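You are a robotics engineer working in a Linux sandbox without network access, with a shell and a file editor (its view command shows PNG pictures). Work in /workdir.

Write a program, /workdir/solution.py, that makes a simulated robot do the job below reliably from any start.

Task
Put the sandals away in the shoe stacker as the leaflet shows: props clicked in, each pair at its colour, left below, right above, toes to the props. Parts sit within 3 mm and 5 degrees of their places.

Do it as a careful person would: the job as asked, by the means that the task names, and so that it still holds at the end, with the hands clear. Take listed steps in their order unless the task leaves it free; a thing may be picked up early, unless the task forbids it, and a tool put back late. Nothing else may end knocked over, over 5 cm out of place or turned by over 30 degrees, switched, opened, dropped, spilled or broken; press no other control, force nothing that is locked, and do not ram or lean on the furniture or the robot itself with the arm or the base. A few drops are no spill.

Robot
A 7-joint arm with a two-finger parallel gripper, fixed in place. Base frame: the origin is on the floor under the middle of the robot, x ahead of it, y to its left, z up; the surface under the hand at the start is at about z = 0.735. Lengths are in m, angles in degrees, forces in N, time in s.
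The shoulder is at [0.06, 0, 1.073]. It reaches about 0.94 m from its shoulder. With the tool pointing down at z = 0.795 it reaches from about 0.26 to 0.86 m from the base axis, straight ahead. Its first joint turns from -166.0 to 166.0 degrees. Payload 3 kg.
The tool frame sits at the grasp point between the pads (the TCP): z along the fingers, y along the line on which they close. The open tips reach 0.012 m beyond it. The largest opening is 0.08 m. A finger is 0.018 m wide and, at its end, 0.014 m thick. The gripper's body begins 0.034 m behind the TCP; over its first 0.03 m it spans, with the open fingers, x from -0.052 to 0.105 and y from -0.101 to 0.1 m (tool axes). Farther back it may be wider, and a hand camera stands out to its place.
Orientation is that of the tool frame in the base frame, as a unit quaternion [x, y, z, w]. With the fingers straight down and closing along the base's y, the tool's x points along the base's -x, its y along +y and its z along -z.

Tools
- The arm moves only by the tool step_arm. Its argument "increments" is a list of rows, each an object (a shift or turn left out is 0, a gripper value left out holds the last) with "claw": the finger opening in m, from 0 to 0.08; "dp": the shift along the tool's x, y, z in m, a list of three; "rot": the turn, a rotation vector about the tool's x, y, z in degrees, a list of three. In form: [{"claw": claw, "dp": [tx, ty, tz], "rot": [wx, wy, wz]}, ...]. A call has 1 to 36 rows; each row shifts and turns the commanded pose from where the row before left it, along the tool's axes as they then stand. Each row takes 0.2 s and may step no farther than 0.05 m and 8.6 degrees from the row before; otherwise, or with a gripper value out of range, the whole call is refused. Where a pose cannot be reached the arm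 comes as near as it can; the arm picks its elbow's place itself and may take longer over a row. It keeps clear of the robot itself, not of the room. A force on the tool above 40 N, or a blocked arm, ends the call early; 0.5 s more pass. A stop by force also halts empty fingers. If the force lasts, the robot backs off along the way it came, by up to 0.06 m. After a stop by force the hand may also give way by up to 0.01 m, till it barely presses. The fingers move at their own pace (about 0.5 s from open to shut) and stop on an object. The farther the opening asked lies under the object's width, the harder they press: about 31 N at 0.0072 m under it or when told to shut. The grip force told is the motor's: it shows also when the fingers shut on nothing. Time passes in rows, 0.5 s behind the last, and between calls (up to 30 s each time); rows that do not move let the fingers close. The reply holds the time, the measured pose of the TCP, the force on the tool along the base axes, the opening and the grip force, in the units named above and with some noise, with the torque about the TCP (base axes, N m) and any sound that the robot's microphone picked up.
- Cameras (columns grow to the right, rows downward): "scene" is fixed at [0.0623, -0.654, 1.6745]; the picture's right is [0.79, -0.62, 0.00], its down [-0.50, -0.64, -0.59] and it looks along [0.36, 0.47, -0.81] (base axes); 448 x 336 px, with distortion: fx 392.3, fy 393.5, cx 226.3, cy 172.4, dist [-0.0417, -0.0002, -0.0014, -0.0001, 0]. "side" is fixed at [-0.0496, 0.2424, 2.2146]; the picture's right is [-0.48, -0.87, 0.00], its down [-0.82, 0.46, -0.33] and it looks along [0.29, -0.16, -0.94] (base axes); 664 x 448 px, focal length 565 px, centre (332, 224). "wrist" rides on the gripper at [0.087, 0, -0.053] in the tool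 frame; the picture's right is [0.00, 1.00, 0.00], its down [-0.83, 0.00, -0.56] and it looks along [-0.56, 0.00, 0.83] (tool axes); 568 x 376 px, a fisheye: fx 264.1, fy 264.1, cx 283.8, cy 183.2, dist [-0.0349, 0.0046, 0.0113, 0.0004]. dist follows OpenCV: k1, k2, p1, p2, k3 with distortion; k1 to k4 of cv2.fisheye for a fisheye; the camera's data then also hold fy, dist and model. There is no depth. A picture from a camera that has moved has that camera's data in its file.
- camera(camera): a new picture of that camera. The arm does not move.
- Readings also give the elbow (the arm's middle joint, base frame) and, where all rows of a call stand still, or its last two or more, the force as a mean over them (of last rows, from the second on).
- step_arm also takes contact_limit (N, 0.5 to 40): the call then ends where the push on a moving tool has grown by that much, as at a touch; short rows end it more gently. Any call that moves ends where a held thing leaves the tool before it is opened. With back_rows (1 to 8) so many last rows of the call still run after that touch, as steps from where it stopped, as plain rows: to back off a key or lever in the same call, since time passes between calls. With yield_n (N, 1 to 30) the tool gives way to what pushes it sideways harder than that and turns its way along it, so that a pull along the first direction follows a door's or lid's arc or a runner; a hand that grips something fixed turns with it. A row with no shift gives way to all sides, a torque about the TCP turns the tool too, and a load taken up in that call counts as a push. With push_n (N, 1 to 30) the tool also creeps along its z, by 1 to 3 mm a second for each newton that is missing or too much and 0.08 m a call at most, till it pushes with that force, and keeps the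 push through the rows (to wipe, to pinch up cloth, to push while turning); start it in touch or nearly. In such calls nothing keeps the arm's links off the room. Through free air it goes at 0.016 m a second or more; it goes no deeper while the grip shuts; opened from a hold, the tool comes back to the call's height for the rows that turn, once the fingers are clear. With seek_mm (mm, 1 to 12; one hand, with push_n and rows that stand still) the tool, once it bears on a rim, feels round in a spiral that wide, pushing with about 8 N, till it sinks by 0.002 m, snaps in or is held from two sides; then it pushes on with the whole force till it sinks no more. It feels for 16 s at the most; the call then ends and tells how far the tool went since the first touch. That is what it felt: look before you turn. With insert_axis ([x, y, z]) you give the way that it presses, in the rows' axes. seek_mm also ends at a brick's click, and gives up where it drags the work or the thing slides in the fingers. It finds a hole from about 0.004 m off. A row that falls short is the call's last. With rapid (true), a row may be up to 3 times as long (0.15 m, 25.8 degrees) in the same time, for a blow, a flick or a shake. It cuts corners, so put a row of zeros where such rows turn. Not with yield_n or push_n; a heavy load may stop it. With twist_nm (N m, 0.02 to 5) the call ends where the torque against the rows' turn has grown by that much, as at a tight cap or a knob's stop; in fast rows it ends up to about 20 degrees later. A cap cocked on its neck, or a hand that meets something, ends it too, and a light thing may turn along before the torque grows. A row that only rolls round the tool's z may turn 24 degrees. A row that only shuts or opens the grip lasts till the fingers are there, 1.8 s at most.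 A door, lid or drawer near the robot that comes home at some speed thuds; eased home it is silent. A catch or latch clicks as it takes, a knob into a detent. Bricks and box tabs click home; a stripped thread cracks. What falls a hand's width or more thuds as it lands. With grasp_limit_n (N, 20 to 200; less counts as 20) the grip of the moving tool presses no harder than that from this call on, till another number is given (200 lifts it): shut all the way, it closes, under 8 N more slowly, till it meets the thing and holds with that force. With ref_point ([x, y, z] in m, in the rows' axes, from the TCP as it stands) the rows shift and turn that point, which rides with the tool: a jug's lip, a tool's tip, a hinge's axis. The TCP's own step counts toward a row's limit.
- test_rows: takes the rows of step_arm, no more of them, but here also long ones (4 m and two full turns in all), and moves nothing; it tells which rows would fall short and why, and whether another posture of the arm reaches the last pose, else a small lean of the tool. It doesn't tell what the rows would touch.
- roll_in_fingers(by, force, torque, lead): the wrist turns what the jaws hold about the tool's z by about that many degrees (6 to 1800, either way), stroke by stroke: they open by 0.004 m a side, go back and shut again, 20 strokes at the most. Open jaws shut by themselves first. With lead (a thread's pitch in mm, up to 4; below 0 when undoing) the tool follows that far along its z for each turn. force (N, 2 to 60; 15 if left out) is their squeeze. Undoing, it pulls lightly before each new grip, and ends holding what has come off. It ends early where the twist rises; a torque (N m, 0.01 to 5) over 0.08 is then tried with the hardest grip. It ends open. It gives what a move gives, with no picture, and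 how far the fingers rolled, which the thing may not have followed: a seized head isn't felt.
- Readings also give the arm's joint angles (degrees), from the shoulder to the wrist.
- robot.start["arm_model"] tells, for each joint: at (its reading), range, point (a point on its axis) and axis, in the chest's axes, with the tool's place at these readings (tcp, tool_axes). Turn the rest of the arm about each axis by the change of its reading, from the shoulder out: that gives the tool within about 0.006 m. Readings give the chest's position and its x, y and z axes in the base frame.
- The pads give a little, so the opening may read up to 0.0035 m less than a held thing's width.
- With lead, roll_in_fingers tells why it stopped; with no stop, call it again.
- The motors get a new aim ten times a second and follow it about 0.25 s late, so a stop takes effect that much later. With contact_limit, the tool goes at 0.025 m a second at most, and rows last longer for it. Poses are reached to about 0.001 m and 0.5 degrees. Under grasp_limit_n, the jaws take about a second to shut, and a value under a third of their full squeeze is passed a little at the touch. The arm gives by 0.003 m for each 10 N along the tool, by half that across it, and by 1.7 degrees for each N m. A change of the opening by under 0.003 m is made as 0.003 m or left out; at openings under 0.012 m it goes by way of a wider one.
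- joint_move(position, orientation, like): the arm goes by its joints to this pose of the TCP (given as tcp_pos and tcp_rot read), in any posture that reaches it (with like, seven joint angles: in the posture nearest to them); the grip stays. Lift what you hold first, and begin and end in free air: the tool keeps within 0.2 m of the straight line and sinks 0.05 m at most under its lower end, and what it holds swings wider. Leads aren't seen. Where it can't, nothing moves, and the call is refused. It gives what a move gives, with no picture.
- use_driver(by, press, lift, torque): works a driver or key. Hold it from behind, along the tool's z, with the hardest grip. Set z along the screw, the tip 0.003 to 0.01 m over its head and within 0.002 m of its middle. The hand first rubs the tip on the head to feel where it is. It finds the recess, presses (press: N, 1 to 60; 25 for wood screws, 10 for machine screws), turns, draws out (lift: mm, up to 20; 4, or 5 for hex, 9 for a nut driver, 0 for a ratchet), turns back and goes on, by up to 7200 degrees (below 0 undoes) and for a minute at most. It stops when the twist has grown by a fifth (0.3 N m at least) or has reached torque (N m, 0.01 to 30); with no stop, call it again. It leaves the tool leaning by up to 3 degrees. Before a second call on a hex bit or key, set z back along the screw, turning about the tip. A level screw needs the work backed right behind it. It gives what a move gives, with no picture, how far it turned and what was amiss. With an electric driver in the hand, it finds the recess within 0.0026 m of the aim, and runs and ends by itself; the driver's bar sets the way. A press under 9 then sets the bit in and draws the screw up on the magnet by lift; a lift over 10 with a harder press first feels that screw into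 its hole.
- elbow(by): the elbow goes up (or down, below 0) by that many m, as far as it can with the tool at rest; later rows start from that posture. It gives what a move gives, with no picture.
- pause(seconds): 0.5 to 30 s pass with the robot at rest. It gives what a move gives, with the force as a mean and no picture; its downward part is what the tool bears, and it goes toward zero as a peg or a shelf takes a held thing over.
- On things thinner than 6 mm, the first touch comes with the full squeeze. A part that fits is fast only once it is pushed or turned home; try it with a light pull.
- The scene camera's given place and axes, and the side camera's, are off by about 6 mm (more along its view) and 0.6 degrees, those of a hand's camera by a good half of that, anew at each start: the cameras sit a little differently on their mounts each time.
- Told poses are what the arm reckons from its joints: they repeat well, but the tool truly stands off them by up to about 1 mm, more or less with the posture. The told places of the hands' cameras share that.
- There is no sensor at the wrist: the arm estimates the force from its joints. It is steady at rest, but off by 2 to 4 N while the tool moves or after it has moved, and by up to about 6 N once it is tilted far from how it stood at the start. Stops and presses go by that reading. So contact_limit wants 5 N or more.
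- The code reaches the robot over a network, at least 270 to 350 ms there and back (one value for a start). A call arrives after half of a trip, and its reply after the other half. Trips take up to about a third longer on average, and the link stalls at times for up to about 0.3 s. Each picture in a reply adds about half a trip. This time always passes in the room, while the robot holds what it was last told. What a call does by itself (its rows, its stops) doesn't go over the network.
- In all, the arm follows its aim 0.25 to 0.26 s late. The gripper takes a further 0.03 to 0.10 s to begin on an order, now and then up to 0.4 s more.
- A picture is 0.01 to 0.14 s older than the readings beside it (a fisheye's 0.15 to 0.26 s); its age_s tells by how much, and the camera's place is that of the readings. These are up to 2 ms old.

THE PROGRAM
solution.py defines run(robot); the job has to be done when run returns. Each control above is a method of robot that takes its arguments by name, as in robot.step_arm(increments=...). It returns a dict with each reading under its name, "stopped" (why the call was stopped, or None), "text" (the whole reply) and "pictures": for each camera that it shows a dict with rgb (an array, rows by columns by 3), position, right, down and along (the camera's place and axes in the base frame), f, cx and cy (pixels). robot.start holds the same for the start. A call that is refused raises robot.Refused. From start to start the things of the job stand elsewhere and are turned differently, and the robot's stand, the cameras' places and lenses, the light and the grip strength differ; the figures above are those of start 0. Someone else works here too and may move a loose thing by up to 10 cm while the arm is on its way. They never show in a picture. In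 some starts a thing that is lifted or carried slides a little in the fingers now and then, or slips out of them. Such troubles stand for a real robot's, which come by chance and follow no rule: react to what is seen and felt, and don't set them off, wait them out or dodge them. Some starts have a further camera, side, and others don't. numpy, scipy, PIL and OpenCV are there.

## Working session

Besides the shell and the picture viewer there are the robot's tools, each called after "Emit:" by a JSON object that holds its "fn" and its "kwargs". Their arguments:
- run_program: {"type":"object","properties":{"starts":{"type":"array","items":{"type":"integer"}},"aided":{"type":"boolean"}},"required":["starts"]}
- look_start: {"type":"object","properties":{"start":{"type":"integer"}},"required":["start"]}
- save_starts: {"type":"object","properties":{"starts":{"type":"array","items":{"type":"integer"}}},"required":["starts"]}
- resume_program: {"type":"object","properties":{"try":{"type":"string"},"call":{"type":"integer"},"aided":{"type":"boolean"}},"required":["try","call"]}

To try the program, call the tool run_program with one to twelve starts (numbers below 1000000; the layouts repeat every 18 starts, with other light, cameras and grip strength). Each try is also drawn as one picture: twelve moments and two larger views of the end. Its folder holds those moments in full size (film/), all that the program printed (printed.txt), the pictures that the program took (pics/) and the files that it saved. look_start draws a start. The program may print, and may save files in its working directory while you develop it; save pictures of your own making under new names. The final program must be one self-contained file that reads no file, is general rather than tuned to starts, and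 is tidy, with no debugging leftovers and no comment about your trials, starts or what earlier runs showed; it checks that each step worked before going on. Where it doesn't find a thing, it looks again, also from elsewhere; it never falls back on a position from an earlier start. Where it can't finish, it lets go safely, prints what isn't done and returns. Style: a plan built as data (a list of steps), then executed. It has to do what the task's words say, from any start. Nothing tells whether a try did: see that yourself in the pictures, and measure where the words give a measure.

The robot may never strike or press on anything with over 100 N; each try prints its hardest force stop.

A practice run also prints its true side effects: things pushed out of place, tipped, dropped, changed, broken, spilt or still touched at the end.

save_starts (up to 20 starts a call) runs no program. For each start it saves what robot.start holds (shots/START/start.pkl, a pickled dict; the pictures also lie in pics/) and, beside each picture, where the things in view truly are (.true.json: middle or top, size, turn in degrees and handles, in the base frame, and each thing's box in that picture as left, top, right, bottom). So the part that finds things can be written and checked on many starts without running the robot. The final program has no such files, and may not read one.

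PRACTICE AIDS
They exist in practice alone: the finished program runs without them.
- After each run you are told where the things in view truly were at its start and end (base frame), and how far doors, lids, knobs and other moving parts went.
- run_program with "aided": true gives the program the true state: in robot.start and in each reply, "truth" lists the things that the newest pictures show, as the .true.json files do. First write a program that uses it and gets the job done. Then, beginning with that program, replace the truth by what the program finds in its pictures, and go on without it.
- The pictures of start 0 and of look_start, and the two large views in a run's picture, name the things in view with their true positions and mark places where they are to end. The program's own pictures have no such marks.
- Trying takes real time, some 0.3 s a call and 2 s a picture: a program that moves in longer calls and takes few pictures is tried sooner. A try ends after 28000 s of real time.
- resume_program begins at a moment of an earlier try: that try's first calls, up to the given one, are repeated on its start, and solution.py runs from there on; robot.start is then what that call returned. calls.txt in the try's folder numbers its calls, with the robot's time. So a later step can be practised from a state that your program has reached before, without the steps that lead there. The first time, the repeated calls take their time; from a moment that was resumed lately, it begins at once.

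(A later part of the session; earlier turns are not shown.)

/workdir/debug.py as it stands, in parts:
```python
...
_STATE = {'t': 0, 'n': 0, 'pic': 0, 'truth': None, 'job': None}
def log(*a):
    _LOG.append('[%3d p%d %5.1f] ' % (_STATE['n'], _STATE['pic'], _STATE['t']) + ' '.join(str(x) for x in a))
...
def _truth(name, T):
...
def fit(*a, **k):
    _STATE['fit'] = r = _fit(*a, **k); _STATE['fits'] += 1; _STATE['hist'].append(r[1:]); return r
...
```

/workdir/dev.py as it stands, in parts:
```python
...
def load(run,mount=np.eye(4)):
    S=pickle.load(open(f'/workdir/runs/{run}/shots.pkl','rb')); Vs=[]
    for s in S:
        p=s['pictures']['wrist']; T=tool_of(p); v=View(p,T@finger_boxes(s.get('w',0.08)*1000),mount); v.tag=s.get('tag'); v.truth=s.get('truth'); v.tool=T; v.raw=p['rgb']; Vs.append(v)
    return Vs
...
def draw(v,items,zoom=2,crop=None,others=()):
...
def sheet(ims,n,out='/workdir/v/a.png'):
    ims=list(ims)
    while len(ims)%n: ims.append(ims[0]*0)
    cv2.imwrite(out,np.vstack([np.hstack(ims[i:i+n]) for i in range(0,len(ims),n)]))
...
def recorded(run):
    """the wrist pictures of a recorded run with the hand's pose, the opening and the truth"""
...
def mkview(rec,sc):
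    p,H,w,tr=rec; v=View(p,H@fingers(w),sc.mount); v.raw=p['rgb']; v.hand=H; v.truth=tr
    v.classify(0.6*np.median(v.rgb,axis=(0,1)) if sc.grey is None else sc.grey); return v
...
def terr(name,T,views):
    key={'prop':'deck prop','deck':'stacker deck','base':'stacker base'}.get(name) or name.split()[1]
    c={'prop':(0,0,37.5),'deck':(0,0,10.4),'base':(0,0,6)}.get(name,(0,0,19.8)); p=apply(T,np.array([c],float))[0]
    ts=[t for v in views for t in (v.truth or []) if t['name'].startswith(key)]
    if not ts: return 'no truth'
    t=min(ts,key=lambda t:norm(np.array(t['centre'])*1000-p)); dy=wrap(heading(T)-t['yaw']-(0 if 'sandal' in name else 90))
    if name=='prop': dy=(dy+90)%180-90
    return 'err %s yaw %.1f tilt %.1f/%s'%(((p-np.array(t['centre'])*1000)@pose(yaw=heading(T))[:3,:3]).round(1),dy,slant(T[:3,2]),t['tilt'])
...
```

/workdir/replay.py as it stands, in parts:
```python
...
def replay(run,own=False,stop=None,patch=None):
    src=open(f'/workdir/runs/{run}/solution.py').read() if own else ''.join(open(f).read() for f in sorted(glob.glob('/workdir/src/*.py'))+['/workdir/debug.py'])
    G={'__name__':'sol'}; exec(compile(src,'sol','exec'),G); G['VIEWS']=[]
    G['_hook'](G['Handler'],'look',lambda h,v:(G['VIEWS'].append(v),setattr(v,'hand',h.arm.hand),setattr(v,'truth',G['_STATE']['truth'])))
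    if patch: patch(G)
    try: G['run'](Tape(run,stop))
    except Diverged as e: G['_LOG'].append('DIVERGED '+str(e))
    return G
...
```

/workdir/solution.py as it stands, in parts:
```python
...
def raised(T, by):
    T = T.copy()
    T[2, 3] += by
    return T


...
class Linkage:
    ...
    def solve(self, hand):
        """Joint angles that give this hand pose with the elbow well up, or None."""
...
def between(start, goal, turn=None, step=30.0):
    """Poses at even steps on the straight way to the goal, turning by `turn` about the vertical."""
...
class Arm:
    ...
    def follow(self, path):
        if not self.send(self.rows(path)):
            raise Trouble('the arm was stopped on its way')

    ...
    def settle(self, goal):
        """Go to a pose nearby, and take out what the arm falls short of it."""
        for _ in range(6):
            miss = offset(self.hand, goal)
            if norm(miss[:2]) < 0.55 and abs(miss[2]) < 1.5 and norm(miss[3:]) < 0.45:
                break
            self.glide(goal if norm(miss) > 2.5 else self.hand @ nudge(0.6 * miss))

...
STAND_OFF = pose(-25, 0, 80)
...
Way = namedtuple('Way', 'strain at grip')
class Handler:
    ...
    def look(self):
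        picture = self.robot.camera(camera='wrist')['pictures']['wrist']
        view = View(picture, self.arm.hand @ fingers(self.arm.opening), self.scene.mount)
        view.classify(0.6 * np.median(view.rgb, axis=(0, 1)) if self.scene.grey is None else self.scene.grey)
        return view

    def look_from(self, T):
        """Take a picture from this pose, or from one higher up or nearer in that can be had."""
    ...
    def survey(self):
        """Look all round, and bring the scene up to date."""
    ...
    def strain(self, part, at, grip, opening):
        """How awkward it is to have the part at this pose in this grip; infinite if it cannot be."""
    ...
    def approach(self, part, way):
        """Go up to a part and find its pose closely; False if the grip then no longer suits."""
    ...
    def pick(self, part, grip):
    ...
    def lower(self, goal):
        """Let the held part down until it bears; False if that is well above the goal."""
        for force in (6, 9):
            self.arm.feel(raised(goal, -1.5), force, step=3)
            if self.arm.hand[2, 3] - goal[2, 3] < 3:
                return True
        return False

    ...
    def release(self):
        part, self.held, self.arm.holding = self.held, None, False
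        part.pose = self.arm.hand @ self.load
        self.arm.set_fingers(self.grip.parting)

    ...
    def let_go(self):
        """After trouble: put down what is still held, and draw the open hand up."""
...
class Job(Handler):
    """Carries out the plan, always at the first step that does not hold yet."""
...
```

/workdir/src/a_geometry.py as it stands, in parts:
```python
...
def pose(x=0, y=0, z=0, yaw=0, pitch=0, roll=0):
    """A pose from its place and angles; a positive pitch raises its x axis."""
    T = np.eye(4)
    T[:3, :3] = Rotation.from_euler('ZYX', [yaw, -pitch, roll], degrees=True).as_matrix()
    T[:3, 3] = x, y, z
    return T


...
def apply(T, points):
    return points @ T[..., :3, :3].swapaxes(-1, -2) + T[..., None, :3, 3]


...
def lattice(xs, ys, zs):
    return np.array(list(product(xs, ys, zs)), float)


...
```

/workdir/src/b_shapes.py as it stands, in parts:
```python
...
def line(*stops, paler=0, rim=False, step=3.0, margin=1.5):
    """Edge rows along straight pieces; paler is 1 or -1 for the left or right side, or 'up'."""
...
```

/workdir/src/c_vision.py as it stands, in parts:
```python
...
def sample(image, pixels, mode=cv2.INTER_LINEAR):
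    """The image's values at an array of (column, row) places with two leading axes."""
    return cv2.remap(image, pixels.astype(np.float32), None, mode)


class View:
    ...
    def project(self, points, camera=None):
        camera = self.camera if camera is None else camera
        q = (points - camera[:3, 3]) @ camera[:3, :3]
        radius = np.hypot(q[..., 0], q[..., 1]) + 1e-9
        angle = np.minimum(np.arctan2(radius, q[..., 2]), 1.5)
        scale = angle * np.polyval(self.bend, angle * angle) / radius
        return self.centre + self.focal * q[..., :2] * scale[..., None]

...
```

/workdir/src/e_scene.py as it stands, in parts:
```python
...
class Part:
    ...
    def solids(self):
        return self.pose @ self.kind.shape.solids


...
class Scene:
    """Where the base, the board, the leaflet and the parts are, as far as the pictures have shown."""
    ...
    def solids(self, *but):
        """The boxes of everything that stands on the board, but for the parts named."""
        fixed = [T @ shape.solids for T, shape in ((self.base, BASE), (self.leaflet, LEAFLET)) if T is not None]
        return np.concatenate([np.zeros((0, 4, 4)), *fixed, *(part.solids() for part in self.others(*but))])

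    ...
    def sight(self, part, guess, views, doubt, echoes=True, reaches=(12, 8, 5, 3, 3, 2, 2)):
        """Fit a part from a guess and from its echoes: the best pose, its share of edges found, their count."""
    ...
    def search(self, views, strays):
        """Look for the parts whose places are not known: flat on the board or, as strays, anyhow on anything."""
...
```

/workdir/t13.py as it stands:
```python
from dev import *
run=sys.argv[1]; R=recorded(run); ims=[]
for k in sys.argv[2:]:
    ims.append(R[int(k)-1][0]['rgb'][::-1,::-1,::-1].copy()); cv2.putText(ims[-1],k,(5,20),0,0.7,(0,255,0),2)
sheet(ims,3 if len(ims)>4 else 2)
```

View /workdir/v/a.png

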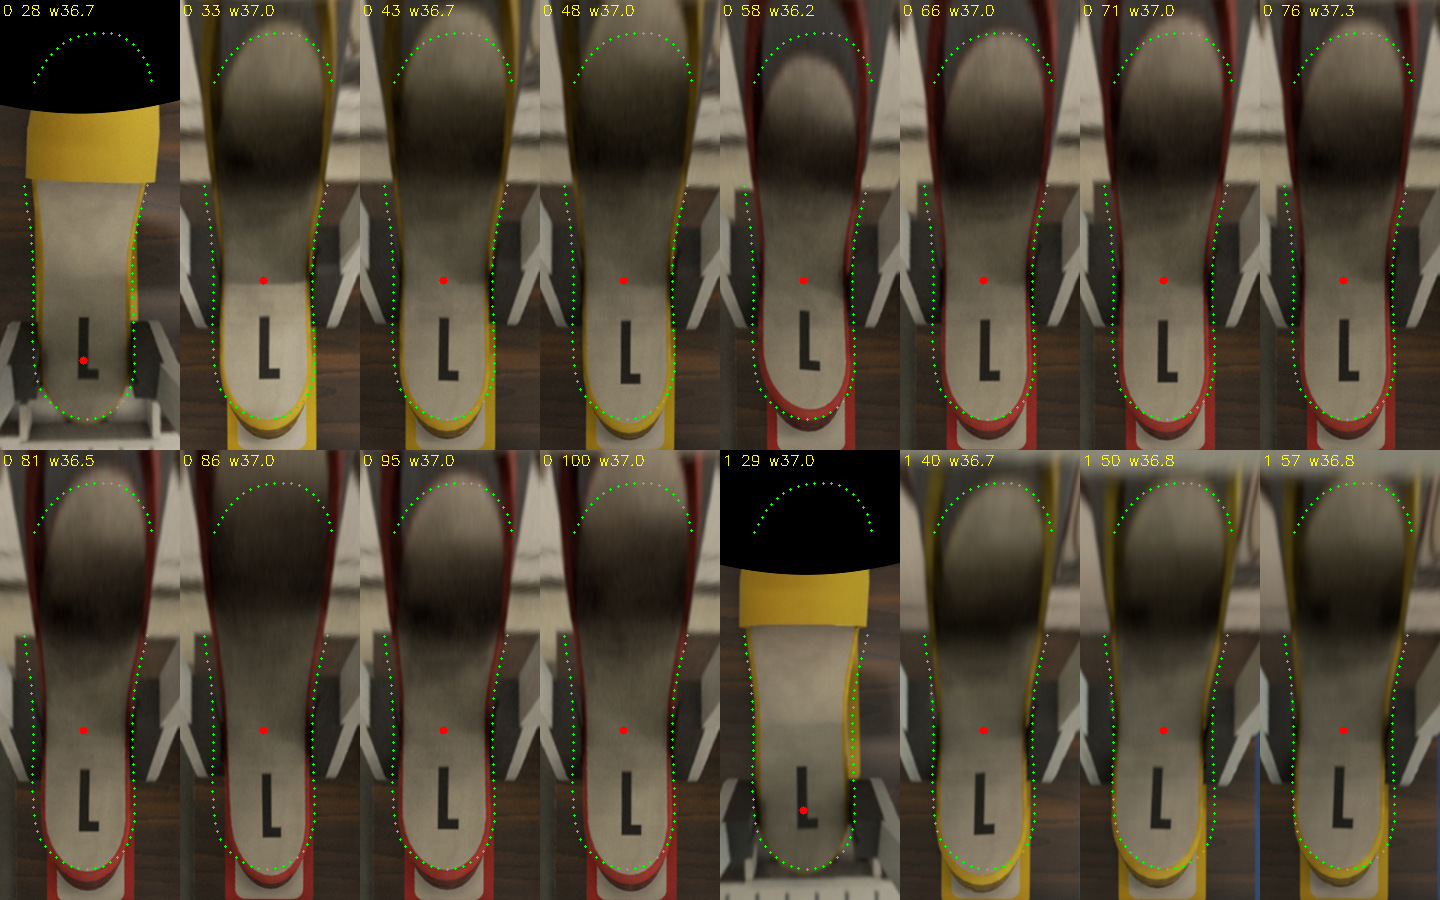

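```bash
cd /workdir; python3 - <<'E'
import re,glob,numpy as np,collections
np.set_printoptions(precision=2,suppress=True)
S=collections.defaultdict(list)
for f in sorted(glob.glob('runs/0*/log.txt')):
    seen=0
    for l in open(f):
        m=re.search(r'\]\s{7}(\w+)( \w+ sandal)? \(array.*err \[([^\]]*)\] yaw (\S+)',l)
        if m and seen<12:
            seen+=1; S['survey '+m[1]].append([*map(float,m[3].split()),float(m[4])])
        m=re.search(r'sight (\w+).*share (\S+).*err \[([^\]]*)\] yaw (\S+)',l)
        if m and float(m[2])>0.7: S['close '+m[1]].append([*map(float,m[3].split()),float(m[4])])
for k,v in sorted(S.items()):
    v=np.array(v); v=v[abs(v).max(1)<6]; print(k,len(v),v.mean(0),v.std(0))
E
python3 - <<'E'
import pickle
t=pickle.load(open('/workdir/runs/010_start0/tape.pkl','rb'))
for n,kw,r in t:
    if n=='camera' and r.get('truth'):
        for x in r['truth']:
            if 'sandal' in x['name']: print(x); break
        break
E
```

```text
close deck 65 [-0.22 -0.21  0.87 -0.03] [0.91 1.09 0.78 0.17]
close left 52 [ 1.22 -0.63  0.07  0.07] [0.82 0.84 0.63 0.32]
close prop 120 [ 0.44 -0.69  1.79 -0.12] [0.86 1.2  2.15 0.32]
close right 12 [ 0.68  1.16 -0.23 -0.02] [0.6  0.48 0.41 0.21]
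survey deck 21 [-0.15 -0.15  0.67 -0.02] [0.9  0.89 0.89 0.07]
survey left 21 [ 0.9  -0.49 -0.89  0.24] [0.8  0.86 0.72 0.3 ]
survey prop 20 [-0.07 -0.21  0.36 -0.39] [0.65 1.06 0.44 0.26]
survey right 21 [ 0.55  0.88 -0.6  -0.02] [0.96 0.84 0.65 0.24]
{'name': 'red beach sandal', 'centre': [0.586, -0.439, 0.763], 'size': [0.16, 0.059, 0.04], 'yaw': -51.0, 'tilt': 0, 'foot_top_z': [0.743, 0.783]}
```

```bash
cd /workdir; cat > t18.py <<'E'
from dev import *
from replay import replay
G=replay('010_start0',True,stop=56); V=G['VIEWS']; job=G['_STATE']['job']; sc=job.scene
R=recorded('010_start0')
p=[p for p in sc.parts if p.kind.name=='left yellow sandal'][0]
ims=[]
for k in (56,31):
    v=V[k-1]; v.raw=R[k-1][0]['rgb']
    T=p.pose if k==56 else sc.sight(p,sc.base@pose(6,0,0,-2.4),[v],(4,4,1.5,2,2,4))[0]
    ims.append(draw(v,[(p.kind.shape,T)],zoom=4,crop=np.array((75,110)),others=sc.solids(p)))
sheet(ims,2)
E
python3 t18.py | tail -1
```

```text
calls 238 pics 56 time 442.1Traceback (most recent call last):
  File "/workdir/t18.py", line 10, in <module>
    ims.append(draw(v,[(p.kind.shape,T)],zoom=4,crop=np.array((75,110)),others=sc.solids(p)))
               ~~~~^^^^^^^^^^^^^^^^^^^^^^^^^^^^^^^^^^^^^^^^^^^^^^^^^^^^^^^^^^^^^^^^^^^^^^^^^
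  File "/workdir/dev.py", line 28, in draw
    if crop:
       ^^^^
ValueError: The truth value of an array with more than one element is ambiguous. Use a.any() or a.all()
```

View /workdir/v/a.png

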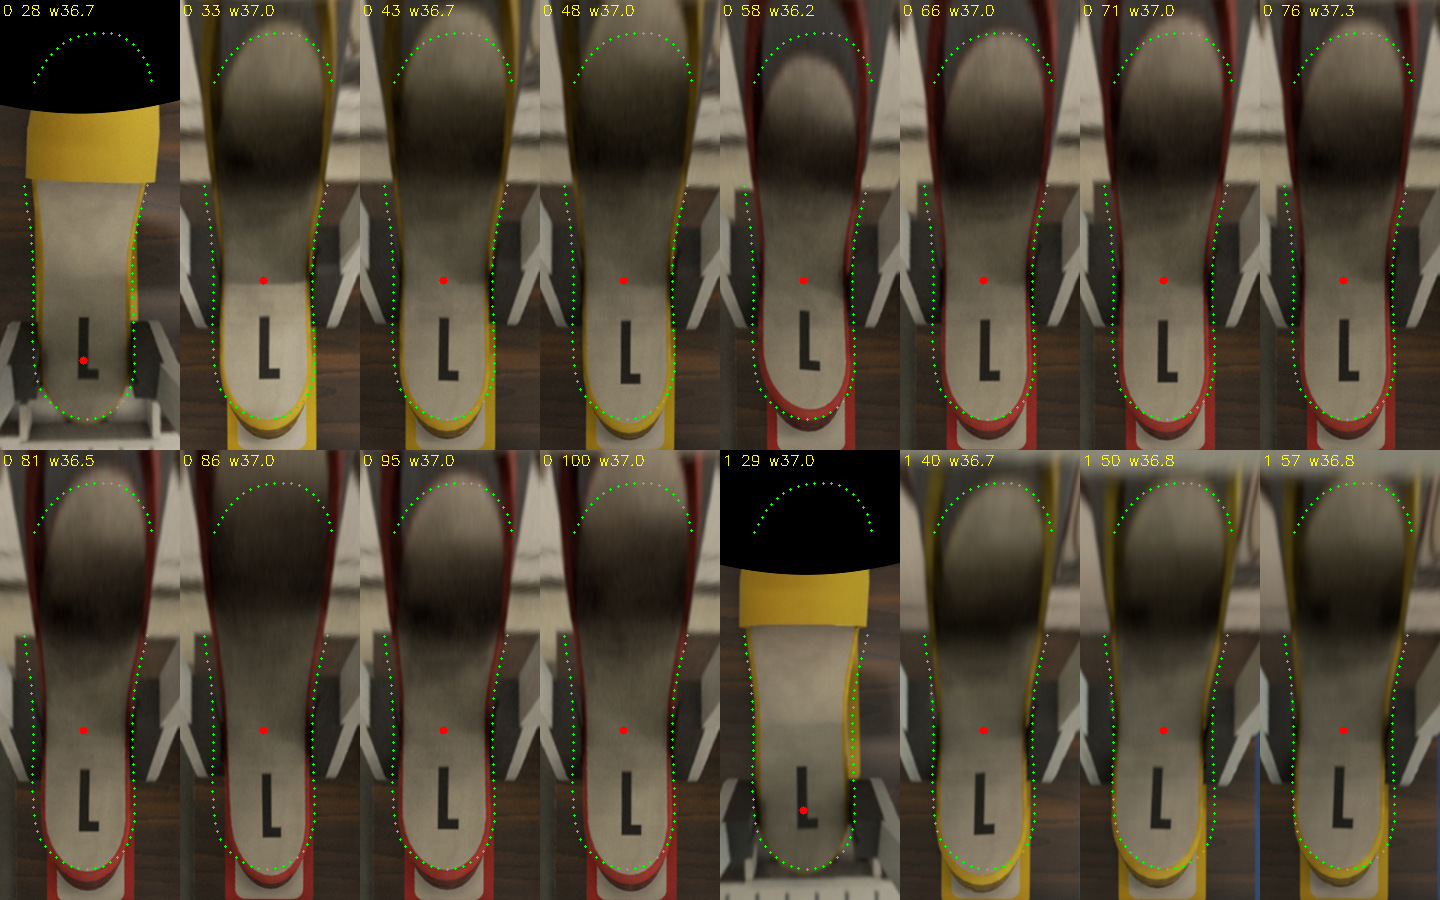

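```bash
cd /workdir; sed -i 's/    if crop:/    if crop is not None:/' dev.py; python3 t18.py | tail -1
```

```text
calls 238 pics 56 time 442.1
```

View /workdir/v/a.png

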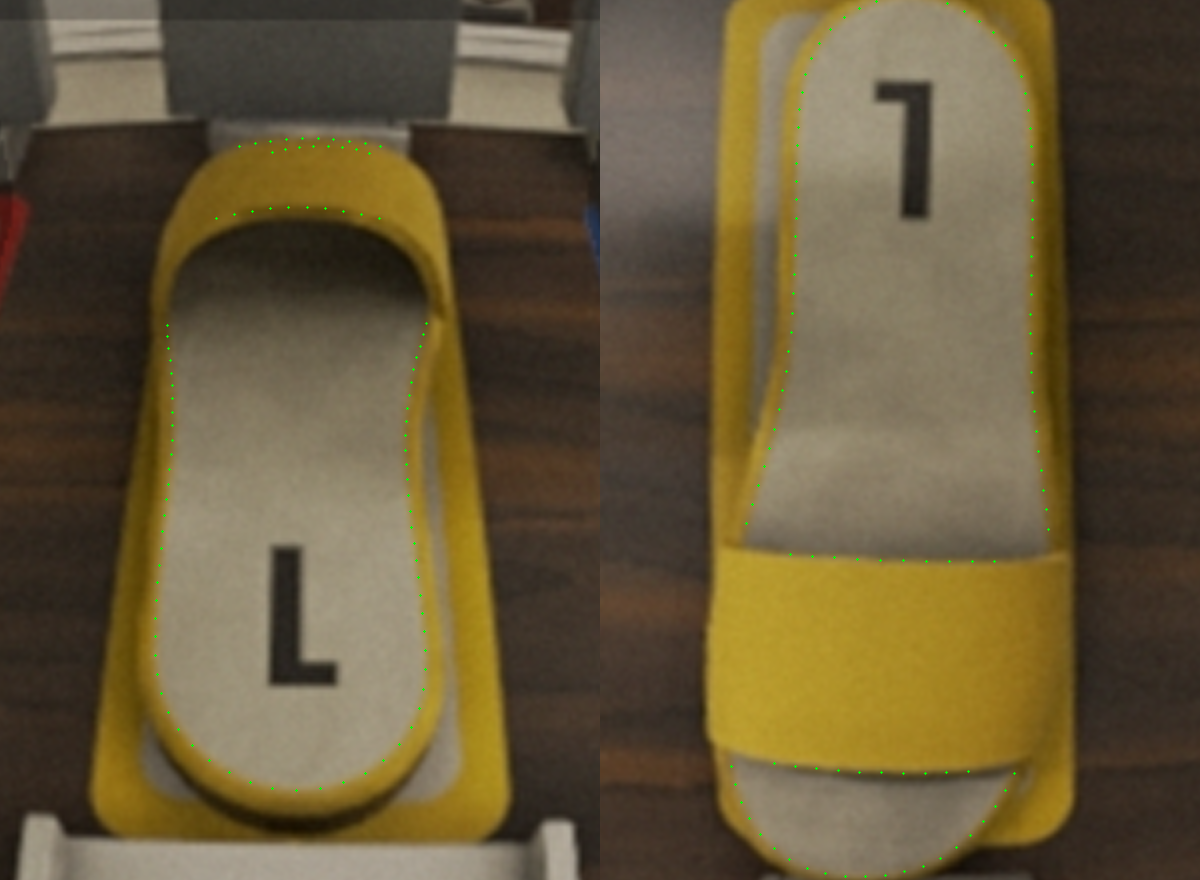

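```bash
cd /workdir; ls runs; ls runs/00[1-5]*/ | head -50; cat refine.py | head -70
```

```text
002_start0
003_start0
004_start0
005_start1
005_start12
005_start15
005_start3
005_start5
005_start7
006_start8
007_start0
008_start0
009_start0
009_start1
009_start8
010_start0
010_start1
010_start8
runs/002_start0/:
calls.txt
film
film.png
pics
printed.txt
shots.pkl
solution.py

runs/003_start0/:
calls.txt
film
film.png
pics
printed.txt
shots.pkl
solution.py

runs/004_start0/:
calls.txt
film
film.png
pics
printed.txt
shots.pkl
solution.py

runs/005_start1/:
calls.txt
film
film.png
pics
printed.txt
shots.pkl
solution.py

runs/005_start12/:
calls.txt
film
film.png
pics
printed.txt
shots.pkl
solution.py

runs/005_start15/:
calls.txt
film
film.png
pics
from dev import *
class P(dict):
    __getattr__=dict.__getitem__
def base_e(p):
    E=[]
    for y in BAYS:
        E+=[ring(-p.ox,p.ox,y-p.oy,y+p.oy,p.oz,step=6,margin=12),ring(-p.ix,p.ix,y-p.iy,y+p.iy,0,paler=1,step=6,margin=9),
            ring(p.s0,p.s1,y-p.sy,y+p.sy,p.sz,paler=1,rim=True,step=3.2),ring(p.s0,p.s1,y-p.sy,y+p.sy,p.pz,paler='up',step=3.2),
            ring(p.h0,p.h1,y-p.hy,y+p.hy,p.sz,paler=-1,step=3.2),
            line((p.c1,y+p.cy,p.cz),(p.c0,y+p.cy,p.cz),(p.c0,y-p.cy,p.cz),(p.c1,y-p.cy,p.cz),paler=1,rim=True,step=4),
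            line((p.c1,y-29,p.shz),(p.c1,y+29,p.shz),paler=1,rim=True,step=4.1),ring(p.c0,p.c1,y-p.cy,y+p.cy,p.pz,paler='up',step=4)]
    return np.vstack(E)
base_p=P(ox=82.6,oy=32,oz=0,ix=75,iy=24.8,s0=88.6,s1=113.4,sy=24.4,sz=12.3,pz=-0.5,h0=92.8,h1=109.2,hy=20.2,c0=-111.5,c1=-89,cy=33.9,cz=26.5,shz=19.7)
def prop_e(p):
    t,w,ear=p.t,p.w,p.ear
    E=[ring(-t,t,-ear,ear,p.sh),ring(-t,t,ear,w,75),ring(-t,t,-w,-ear,75),ring(-p.tt,p.tt,-p.tw,p.tw,0),posts((-t,t),(-w,w),p.th,75),posts((-t,t),(-ear,ear),p.sh,75),posts((-p.tt,p.tt),(-p.tw,p.tw),0,p.th)]
    for s in(-1,1): E.append(line((-t,s*p.tw,p.th),(-t,s*w,p.th),(t,s*w,p.th),(t,s*p.tw,p.th)))
    return np.vstack(E)
prop_p=P(t=7.8,w=34.8,ear=30.3,sh=65,tt=7.8,tw=20,th=15)
def deck_e(p):
    E=[line((-105,-p.w,p.z),(111,-p.w,p.z),(111,p.w,p.z),(-105,p.w,p.z),paler=1,rim=True,step=5),ring(-111,111,-p.w,p.w,p.bz,paler='up',step=5.1),
       ring(p.l0,p.l1,-p.lw,p.lw,p.lz,step=4.1),line((p.l1,p.w,p.z),(p.l1,-p.w,p.z),paler=1,step=4.1)]
    for i in range(9):
        x=p.s0+p.sp*(i-4)
        E+=[line((x-p.sw,-22,p.sz),(x-p.sw,22,p.sz),paler=1,step=8.2,margin=3),line((x+p.sw,-22,p.sz),(x+p.sw,22,p.sz),paler=-1,step=8.2,margin=3)]
    return np.vstack(E)
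deck_p=P(bz=0,w=29,z=9,l0=-111,l1=-105,lw=29,lz=21,s0=1.5,sp=20,sw=1.5,sz=9)
INS=np.array(INSOLE); NI=np.roll(INS,-1,0)-np.roll(INS,1,0); NI=NI[:,::-1]*(1,-1)/norm(NI,axis=1)[:,None]
def insole(p): return INS+NI*np.array([p['n%d'%i] for i in range(len(INS))])[:,None]
KEEP=None
def sandal_e(p,side):
    global KEEP
    o=curve([(x,side*y,p.z+p.zx*x/80+p.zq*(x/80)**2) for x,y in insole(p)],110,closed=True,paler=side)
    if KEEP is None: KEEP=(o[:,0]<16)|(o[:,0]>57)
    E=[o[KEEP]]
    for x,top,y0,d,xs in((p.rx,p.rz,p.ry,p.rd,p.rs),(p.fx,p.fz,p.fy,p.fd,p.fs)):
        E.append(curve([(x+xs,side*(y0-16),top-d),(x,side*y0,top),(x+xs,side*(y0+16),top-d)],10))
    return np.vstack(E)
sandal_p=P(z=14.5,zx=0,zq=0,rx=19,rz=39,ry=0,rd=4,rs=0,fx=54,fz=35,fy=0,fd=4,fs=0,**{'n%d'%i:0 for i in range(len(INS))})
def bundle(obs,objs,models,params,sig=1.5,reaches=(5,4,3,2,2,2),camsig=(0.4,0.08)):
    """obs: (view,[obj idx],others); objs: [model name,T,doubt,solids]"""
    names=[(m,k) for m in params for k in params[m]]; p0={m:P(params[m]) for m in params}; cams=[v.camera.copy() for v,_,_ in obs]; g=[o[1].copy() for o in objs]
    n=len(names)+6*len(objs)+6*len(obs); tries=nudge(np.eye(6)*0.01)
    for reach in reaches:
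        H=np.zeros((n,n)); b=np.zeros(n); E={m:f(params[pm]) for m,(f,pm) in models.items()}; D={}
        for m,(f,pm) in models.items():
            D[m]=[(i,(f(P({**params[pm],k:params[pm][k]+1e-3}))[:,:3]-E[m][:,:3])/1e-3) for i,(q,k) in enumerate(names) if q==pm]
        rs={}
        for vi,(v,oi,others) in enumerate(obs):
            sol=np.array([x for j in oi for x in objs[j][1]@objs[j][3]]+list(others))
            for j in oi:
                m,T=objs[j][:2]; e=placed(E[m],T); seen=v.sees_edges(e,sol)
                if seen.sum()<5: continue
                ac,sh,st=v.find_edges(e[seen],reach); W=e[seen,:3]; uv=v.project(W); J=np.zeros((len(W),n))
                G=np.stack([((v.project(W+0.01*a)-uv)*ac).sum(1)/0.01 for a in np.eye(3)],1)
                for i,d in D[m]: J[:,i]=((d[seen]@T[:3,:3].T)*G).sum(1)
                o=len(names)+6*j; J[:,o:o+6]=((apply(T@tries,E[m][seen,:3])-W)*G).sum(2).T/0.01
                o=len(names)+6*len(objs)+6*vi; J[:,o:o+6]=np.array([((v.project(W,v.camera@t)-uv)*ac).sum(1) for t in tries]).T/0.01
                w=st/(1+(sh/(0.35*reach))**2)**2*4; H+=J.T*w@J; b+=J.T*w@sh; rs.setdefault(m,[]).extend(abs(sh[st>0.3]))
        pr=np.r_[[1/sig**2]*len(names),np.concatenate([1/np.square(o[2]) for o in objs]),np.tile([1/camsig[0]**2]*3+[1/camsig[1]**2]*3,len(obs))]
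        cur=np.r_[[params[m][k]-p0[m][k] for m,k in names],np.concatenate([offset(a,o[1]) for a,o in zip(g,objs)]),np.concatenate([offset(c,o[0].camera) for c,o in zip(cams,obs)])]
        C=inv(H+np.diag(pr)); x=C@(b-pr*cur)
        for i,(m,k) in enumerate(names): params[m][k]+=x[i]
        for j,o in enumerate(objs): o[1]=o[1]@nudge(x[len(names)+6*j:][:6])
        for vi,(v,_,_) in enumerate(obs): v.camera=v.camera@nudge(x[len(names)+6*len(objs)+6*vi:][:6])
    print({m:round(np.median(r),2) for m,r in rs.items()})
    for m in params: print(m,' '.join('%s=%.2f(%.2f)'%(k,params[m][k],np.sqrt(C[i,i])) for i,(q,k) in enumerate(names) if q==m))
if __name__=='__main__':
    models={'base':(base_e,'base'),'prop':(prop_e,'prop'),'deck':(deck_e,'deck'),'L':(lambda p:sandal_e(p,1),'sandal'),'R':(lambda p:sandal_e(p,-1),'sandal')}
    params={'base':base_p,'prop':prop_p,'deck':deck_p,'sandal':sandal_p}
```

```bash
cd /workdir; cat > exp1.py <<'E'

def _real_run(robot):
    job = Job(robot); job.survey(); sc, arm = job.scene, job.arm
    meta = []
    for name in ('right blue sandal', 'left red sandal', 'right red sandal'):
        part = [p for p in sc.parts if p.kind.name == name][0]
        for yaw, pitch, x, z in ((0, 0, -35, 70), (180, 0, 0, 80), (90, -10, -30, 70), (-90, -10, 30, 70), (0, -30, -30, 60)):
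            T = part.pose @ pose(x, 0, z + 14, yaw, pitch)
            if arm.linkage.solve(T) is None: continue
            try: v = job.look_from(T)
            except Trouble as e: continue
            meta.append(('free', name, _STATE['pic'], part.pose, arm.hand, arm.opening))
        for closing in (35, 31, 0):
            for gi in (0, 1):
                grip = part.kind.grips[gi]._replace(closing=closing)
                way = Way(0, part.pose, grip)
                if job.strain(part, part.pose, grip, grip.opening) == np.inf: continue
                try:
                    job.approach(part, way); at = part.pose
                    job.pick(part, grip); job.look(); meta.append(('held0', name, _STATE['pic'], at, arm.hand, arm.opening)); log('EXP', name, closing, gi, 'gripped', arm.opening, arm.squeeze, _truth(name, arm.hand @ job.load))
                    H = arm.hand
                    arm.follow([*between(H, raised(H, 100), step=20), *between(raised(H, 100), raised(H, 100) @ pose(-30, 30, 0, 20)), *between(raised(H, 100) @ pose(-30, 30, 0, 20), raised(H, 30))])
                    job.look(); meta.append(('held', name, _STATE['pic'], arm.hand @ job.load, arm.hand, arm.opening)); log('EXP   carried', arm.opening, arm.squeeze, _truth(name, arm.hand @ job.load))
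                    arm.settle(raised(H, 8)); job.lower(H); job.release()
                    job.look_from(arm.hand @ STAND_OFF); log('EXP   released', _truth(name, at))
                except Trouble as e:
                    log('EXP trouble', e); job.let_go(); job.survey()
    _pickle.dump((meta, sc.mount, sc.grey), open('meta.pkl', 'wb'))
E
cat src/*.py debug.py exp1.py > solution.py; grep -n "blue sandal\|red sandal" runs/010_start0/log.txt | head -5
```

```text
16:[ 22 p7  36.0]       left red sandal (array([  90.3, -431.9,  -16.7,  -51. ,   -0.4,    0.2]), '', 'err [ 2.2 -0.3 -2. ] yaw 0.0 tilt 0.4/0')
17:[ 22 p7  36.0]       right red sandal (array([ -6.4, 338.3, -14.4, -86.8,   0.1,  -0.2]), '', 'err [1.6 1.5 0.3] yaw 0.2 tilt 0.2/0')
18:[ 22 p7  36.0]       left blue sandal (array([ 131. ,  311.8,  -14.7, -178.1,    0.1,   -1.2]), '', 'err [-0.   0.5  0. ] yaw -0.1 tilt 1.2/0')
19:[ 22 p7  36.0]       right blue sandal (array([ -49.9, -357.3,  -14.8,   90.8,   -0.6,   -0.2]), '', 'err [ 0.   0.1 -0.1] yaw -0.2 tilt 0.6/0')
33:[ 53 p14  99.8]    sight right red sandal share 0.99 n 284 merit 0.88 moved [ 0.1 -0.1 -0.1 -0.1 -0.1 -0.1] 
```

Emit:
{"fn": "run_program", "kwargs": {"starts": [18], "aided": true}}

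```text
start 18: the program ran to its end; ended at 645 s after 366 calls; force stops 0; side effects: none; picture: runs/011_start18/film.png
truly, at the start (base frame, m): red beach sandal middle [0.586, -0.439, 0.763], turned -51.0 degrees; stacker deck middle [0.497, 0.208, 0.753], turned -90.0 degrees; red beach sandal middle [0.489, 0.331, 0.763], turned -87.0 degrees; yellow beach sandal middle [0.334, 0.402, 0.763], turned -98.0 degrees; stacker deck middle [0.317, 0.032, 0.753], turned -180.0 degrees; yellow beach sandal middle [0.32, -0.418, 0.763], turned 118.0 degrees; blue beach sandal middle [0.628, 0.304, 0.763], turned -178.0 degrees; stacker deck middle [0.497, -0.224, 0.753], turned -90.0 degrees; blue beach sandal middle [0.447, -0.366, 0.763], turned 91.0 degrees; deck prop middle [0.317, 0.204, 0.78], turned 0.0 degrees; deck prop middle [0.317, -0.143, 0.78], turned 0.0 degrees; deck prop middle [0.317, -0.218, 0.78], turned 0.0 degrees; grey work board middle [0.447, -0.008, 0.739], turned -90.0 degrees; stacker base middle [0.497, -0.008, 0.763], turned -90.0 degrees
truly, at the end (base frame, m): red beach sandal middle [0.575, -0.454, 0.763], turned -67.0 degrees; stacker deck middle [0.497, 0.208, 0.753], turned -90.0 degrees; red beach sandal middle [0.488, 0.34, 0.763], turned 62.0 degrees; yellow beach sandal middle [0.334, 0.402, 0.763], turned -98.0 degrees; stacker deck middle [0.317, 0.032, 0.753], turned -180.0 degrees; yellow beach sandal middle [0.32, -0.418, 0.763], turned 118.0 degrees; blue beach sandal middle [0.628, 0.304, 0.763], turned -178.0 degrees; stacker deck middle [0.497, -0.224, 0.753], turned -90.0 degrees; blue beach sandal middle [0.387, -0.372, 0.763], turned 102.0 degrees; deck prop middle [0.317, 0.204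, 0.78], turned 0.0 degrees; deck prop middle [0.317, -0.143, 0.78], turned 0.0 degrees; deck prop middle [0.317, -0.218, 0.78], turned 0.0 degrees; stacker base middle [0.497, -0.008, 0.763], turned -90.0 degrees; grey work board middle [0.447, -0.008, 0.739], turned -90.0 degrees; stacker leaflet middle [0.789, 0.009, 0.868], turned -92.0 degrees
calls 366 pics 90 time 644.1
```

```bash
cd /workdir; grep "EXP\|TROUBLE\|>>" runs/011_start18/log.txt | grep -v "changed by as much" | cut -c1-170
```

```text
[ 41 p13  82.1] EXP trouble the right blue sandal is not where it was
[ 41 p13  82.1] TROUBLE <run_path>.Trouble: the right blue sandal is not where it was [ 448.6 -411.9  837.1   91.1   -0.2   -0.5] w 68.0
[ 69 p21 134.6] EXP right blue sandal 35 1 gripped 36.7 7.1 err [-0.3  0.2  0.3] yaw 0.4 tilt 2.3/0
[ 71 p22 138.3] EXP   carried 36.0 8.2 err [-1.8  0.   7. ] yaw -0.7 tilt 2.3/19
[ 77 p23 145.9] EXP   released err [0.9 1.  0.3] yaw -0.6 tilt 2.3/0
[ 86 p25 162.4] EXP right blue sandal 31 0 gripped 34.2 12.2 err [-0.1  1.9  1.9] yaw -0.1 tilt 1.8/1
[ 88 p26 166.1] EXP   carried 33.0 14.8 err [0.3 1.3 1.4] yaw -0.4 tilt 1.8/1
[ 94 p27 174.0] EXP   released err [-0.1  1.9  1.9] yaw -0.1 tilt 1.8/0
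[118 p34 220.7] EXP left red sandal 35 0 gripped 37.199999999999996 8.5 err [ 0.8 -2.5  0.4] yaw -0.5 tilt 0.7/0
[120 p35 224.4] EXP   carried 36.5 7.9 err [ 1.6 -2.1  0.8] yaw -0.5 tilt 0.6/0
[127 p36 233.0] EXP   released err [ 1.4 -1.7  0.4] yaw -0.5 tilt 0.7/0
[136 p38 249.4] EXP left red sandal 35 1 gripped 35.8 10.9 err [ 0.8 -2.  -0.3] yaw 0.5 tilt 0.1/0
[138 p39 253.1] EXP   carried 36.3 8.9 err [ 0.5 -2.3 -0.6] yaw 0.0 tilt 0.3/0
[144 p40 261.0] EXP   released err [ 0.8 -2.  -0.3] yaw 0.5 tilt 0.1/0
[153 p42 277.5] EXP left red sandal 31 0 gripped 34.3 12.7 err [ 1.6 -1.6  0.6] yaw 0.2 tilt 0.8/0
[155 p43 281.1] EXP   carried 33.2 15.5 err [ 1.3 -1.1  0.9] yaw 0.4 tilt 1.0/0
[161 p44 289.0] EXP   released err [ 1.6 -1.6  0.6] yaw 0.2 tilt 0.8/0
[170 p46 305.4] EXP left red sandal 31 1 gripped 34.4 12.6 err [ 0.4 -1.6 -0.2] yaw 0.7 tilt 0.2/0
[172 p47 309.0] EXP   carried 33.7 17.1 err [ 0.6 -1.8 -0. ] yaw 0.2 tilt 0.2/1
[182 p48 321.6] EXP   released err [ 0.4 -1.6 -0.2] yaw 0.7 tilt 0.2/0
[191 p50 338.4] EXP left red sandal 0 0 gripped 30.0 37.5 err [ 1.7 -0.6  0.5] yaw 0.2 tilt 0.8/0
[193 p51 342.1] EXP   carried 30.0 38.5 err [1.7 0.5 0.2] yaw -0.1 tilt 0.6/0
[204 p52 355.1] EXP   released err [ 1.1 -1.4  0.5] yaw 0.2 tilt 0.8/0
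[213 p54 371.9] EXP left red sandal 0 1 gripped 29.5 38.3 err [ 0.9 -1.1 -0.4] yaw 0.0 tilt 0.1/0
[215 p55 375.5] EXP   carried 29.1 37.3 err [-3.8 -0.9  0.2] yaw -0.1 tilt 0.3/3
[221 p56 383.3] EXP   released err [-8.6 11.1 -0.4] yaw 14.0 tilt 0.1/8
[246 p63 437.6] EXP right red sandal 35 0 gripped 36.0 11.7 err [2.2 0.5 0.6] yaw -0.7 tilt 1.0/0
[247 p63 439.1]    >> step_arm ['stopped in row 1: the held thing left the tool; the commanded pose is now the measured one'] F [-0.7, 0.2, -0.6]
[247 p63 439.1] EXP trouble it slipped out of the fingers
[247 p63 439.1] TROUBLE <run_path>.Trouble: it slipped out of the fingers [485.5 350.3 761.7 -87.    0.8  -0.3] w 36.5
[283 p72 511.0] EXP right red sandal 35 1 gripped 36.5 9.0 err [-1.2 -0.1 -0.5] yaw -1.1 tilt 0.6/0
[285 p73 514.7] EXP   carried 36.4 8.6 err [-1.2 -0.5 -0.7] yaw -0.8 tilt 1.0/0
[291 p74 522.6] EXP   released err [-2.  -0.6 -0.5] yaw -1.1 tilt 0.6/0
[300 p76 539.2] EXP right red sandal 31 0 gripped 33.2 19.0 err [0.9 0.1 0.4] yaw -0.3 tilt 1.0/1
[302 p77 543.0] EXP   carried 33.0 14.7 err [-1.   0.3  0.5] yaw 0.4 tilt 1.1/5
[309 p78 551.9] EXP   released err [-1.2 -2.2  0.4] yaw -0.3 tilt 1.0/0
[318 p80 568.4] EXP right red sandal 31 1 gripped 34.2 12.4 err [-0.2 -0.  -0.1] yaw -0.6 tilt 0.9/0
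[320 p81 572.1] EXP   carried 33.6 13.5 err [0.  0.5 0.1] yaw -0.7 tilt 0.8/0
[331 p82 585.4] EXP   released err [-0.6  0.8 -0.1] yaw -0.6 tilt 0.9/0
[340 p84 602.6] EXP right red sandal 0 0 gripped 29.8 38.0 err [ 0.8 -0.3  0.4] yaw 0.4 tilt 1.3/0
[342 p85 606.3] EXP   carried 29.7 38.4 err [ 0.9 -0.5  0.1] yaw 0.1 tilt 1.1/0
[348 p86 614.2] EXP   released err [-0.1 -0.8  0.4] yaw 0.4 tilt 1.3/0
[357 p88 631.2] EXP right red sandal 0 1 gripped 30.099999999999998 37.2 err [-1.9  0.1 -0.3] yaw -1.7 tilt 0.6/1
[359 p89 634.9] EXP   carried 30.200000000000003 38.4 err [-1.7  0.7 -0.6] yaw -1.5 tilt 0.5/1
[366 p90 644.1] EXP   released err [-2.4  1.  -0.3] yaw -0.7 tilt 0.6/0
```

```bash
cd /workdir; awk '/\[246 p63/,/\[283 p72/' runs/011_start18/log.txt | grep -v "       [a-z]* *[a-z]* *[a-z]* (array" | cut -c1-170 | grep -v "sight \(prop\|deck\)" | head -30; python3 t13.py 011_start18 62 63 64 65 22 56
```

```text
[246 p63 437.6] EXP right red sandal 35 0 gripped 36.0 11.7 err [2.2 0.5 0.6] yaw -0.7 tilt 1.0/0
[247 p63 439.1]    >> step_arm ['stopped in row 1: the held thing left the tool; the commanded pose is now the measured one'] F [-0.7, 0.2, -0.6]
[247 p63 439.1] EXP trouble it slipped out of the fingers
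[247 p63 439.1] TROUBLE <run_path>.Trouble: it slipped out of the fingers [485.5 350.3 761.7 -87.    0.8  -0.3] w 36.5
[250 p64 447.0]    load True [-4.8  1.4  6.5 -0.6 15.8  0.4] fits 43 first 0.14 n 31 best 0.82 err [ 6.1 -1.6  1. ] yaw -0.7 tilt 15.9/1
[253 p64 453.4]    >> step_arm ['stopped in row 7: the force on the tool changed by as much as was asked; the commanded pose now lies on the ro'] F [-0.5, 0.2, -0.5]
[255 p64 457.5] SURVEY
[273 p70 486.5]    base (array([-0.1, -0.1, -0.2, -0. , -0. , -0. ]), 'err [-1.9 -0.9  0.8] yaw -0.0 tilt 0.0/0') share 0.96 n 4528
[273 p70 486.5]    sight left red sandal share 0.28 n 210 merit 0.28 moved [ 0.4 -2.9  0.2  0.3  0.1  1. ] 
[273 p70 486.5]    sight right blue sandal share 0.95 n 203 merit 0.89 moved [-0.3  0.  -0.7  0.2  0.2 -0. ] 
[273 p70 486.5]    sight left blue sandal share 0.95 n 368 merit 0.89 moved [-0.2 -0.3 -0.6 -0.1  0.   0. ] 
[273 p70 486.5]    sight left yellow sandal share 0.95 n 201 merit 0.88 moved [-0.6 -0.4 -0.5 -0.2  0.1 -0.2] 
[273 p70 486.5]    sight right yellow sandal share 0.88 n 204 merit 0.86 moved [-0.4  0.5 -0.4  0.3 -0.1 -0. ] 
[273 p70 486.5]    sight right red sandal share 0.94 n 297 merit 0.88 moved [-7.2  2.8  1.6 -0.5  0.9  0.7] 
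[273 p70 486.5] search True 12 2.5s
[273 p70 486.5]  approach right red sandal [ -5.3 345.2 -17.   60.9  -0.8  -0.3] grip [-22.   -2.6  13.5 180.    0.    0. ] 68 strain 0.0
[278 p71 503.2]    sight right red sandal share 0.97 n 101 merit 0.90 moved [-1.5 -0.3  1.7 -0.2 -0.8 -0. ] err [-1.7  0.8 -0.5] yaw -0.1 tilt 0.6/0
[278 p71 503.2]    sight left blue sandal share 0.97 n 87 merit 0.93 moved [-0.1  0.1  0.5  0.6 -0.  -0.6] err [ 1.3  1.2 -0.1] yaw -0.6 tilt 0.9/0
[282 p71 511.0]  picked [-0.5  0.  -0.4 -0.1  0.2 -0. ] w 36.5 f 9.0 [  29.   32.    7.  130.  -12.   19. -195.]
[283 p72 511.0] EXP right red sandal 35 1 gripped 36.5 9.0 err [-1.2 -0.1 -0.5] yaw -1.1 tilt 0.6/0
```

View /workdir/v/a.png

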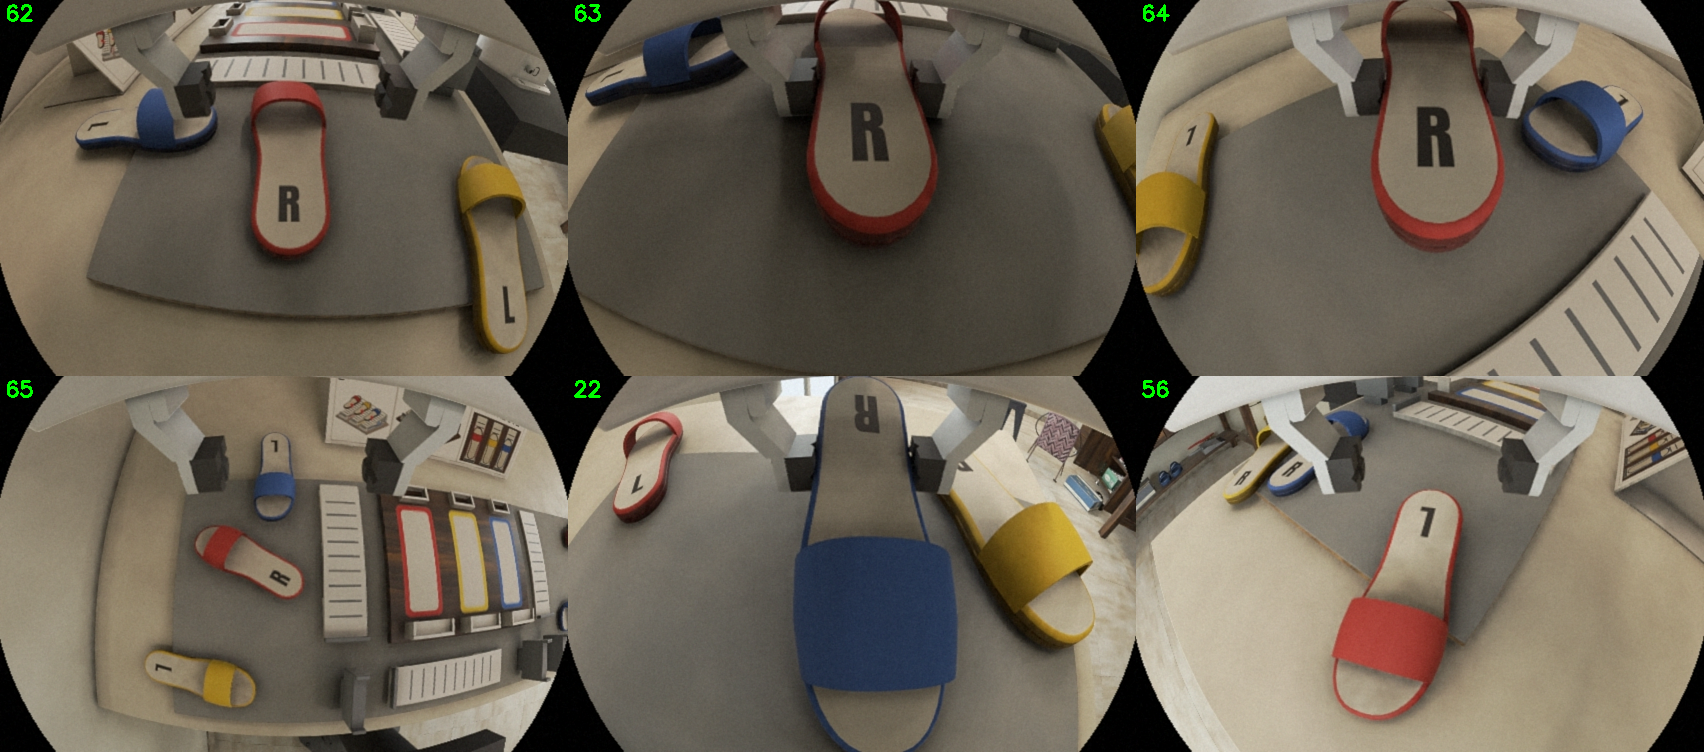

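```bash
cd /workdir; cat > t19.py <<'E'
from dev import *
class SC: pass
run='011_start18'; R=recorded(run); meta,mount,grey=pickle.load(open(f'runs/{run}/meta.pkl','rb')); sc=SC(); sc.mount=mount; sc.grey=grey
K={p.kind.name:p.kind for p in Scene().parts}
M=[dict(tag=m[0],name=m[1],pic=m[2],T=m[3],hand=m[4],w=m[5],view=mkview(R[m[2]-1],sc)) for m in meta]
if __name__=='__main__':
    ims=[]
    for m in M:
        if m['tag']!='free': continue
        v=m['view']; T,sh,n=fit(K[m['name']].shape,m['T'],[v],(4,4,1,1,1,4)); print(m['name'],m['pic'],sh,n,terr(m['name'],T,[v]))
        if sh<0.7: continue
        g=lattice(np.arange(-30,-70,-0.125),np.arange(15,-15,-0.125),(14.0,)).reshape(320,240,3)
        im=sample(v.raw[...,::-1].copy(),v.project(apply(T,g)),cv2.INTER_CUBIC)
        for x in range(-30,-70,-5): cv2.line(im,(0,(-30-x)*8),(8,(-30-x)*8),(0,255,0)); cv2.putText(im,str(x),(8,(-30-x)*8+4),0,0.35,(0,255,0))
        for y in range(10,-15,-5): cv2.line(im,((15-y)*8,310),((15-y)*8,320),(0,255,0)); cv2.putText(im,str(y),((15-y)*8-5,306),0,0.35,(0,255,0))
        ims.append(im)
    sheet(ims,5)
E
python3 t19.py
```

```text
right blue sandal 8 0.13097153601244804 91 err [  9.7 -55.7   0.7] yaw -12.4 tilt 0.3/0
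right blue sandal 9 0.0919236285115218 102 err [  3.9 -56.7   0.2] yaw -11.0 tilt 0.4/0
right blue sandal 10 0.19760375974860894 102 err [  1.  -54.7   0.3] yaw -8.6 tilt 0.4/0
right blue sandal 11 0.008322248481649126 106 err [  4.2 -55.6   0.1] yaw -11.1 tilt 0.4/0
right blue sandal 12 0.10002409662922247 65 err [  4.3 -55.3   0.2] yaw -11.7 tilt 0.5/0
left red sandal 28 0.9140138416225118 93 err [ 1.1 -2.2  0.6] yaw -0.5 tilt 0.8/0
left red sandal 29 0.9829071287819042 102 err [-0.2 -2.6 -0.3] yaw -0.5 tilt 0.2/0
left red sandal 30 0.9741115598013378 103 err [ 0.3 -2.   0.2] yaw -0.3 tilt 0.3/0
left red sandal 31 1.0 106 err [ 0.6 -2.8 -0.4] yaw -0.4 tilt 0.6/0
left red sandal 32 1.0 65 err [ 0.5 -2.2 -0.3] yaw -0.3 tilt 0.2/0
right red sandal 57 0.9051306437633065 94 err [1.9 0.6 0.8] yaw 0.2 tilt 1.1/0
right red sandal 58 0.9901960784313726 102 err [ 0.8  0.1 -0. ] yaw 0.2 tilt 0.6/0
right red sandal 59 0.9757221027495339 102 err [1.3 0.2 0.7] yaw 0.1 tilt 0.8/0
right red sandal 60 1.0 106 err [ 1.7 -0.4 -0. ] yaw 0.3 tilt 0.2/0
right red sandal 61 1.0 65 err [1.5 0.4 0. ] yaw 0.3 tilt 0.5/0
```

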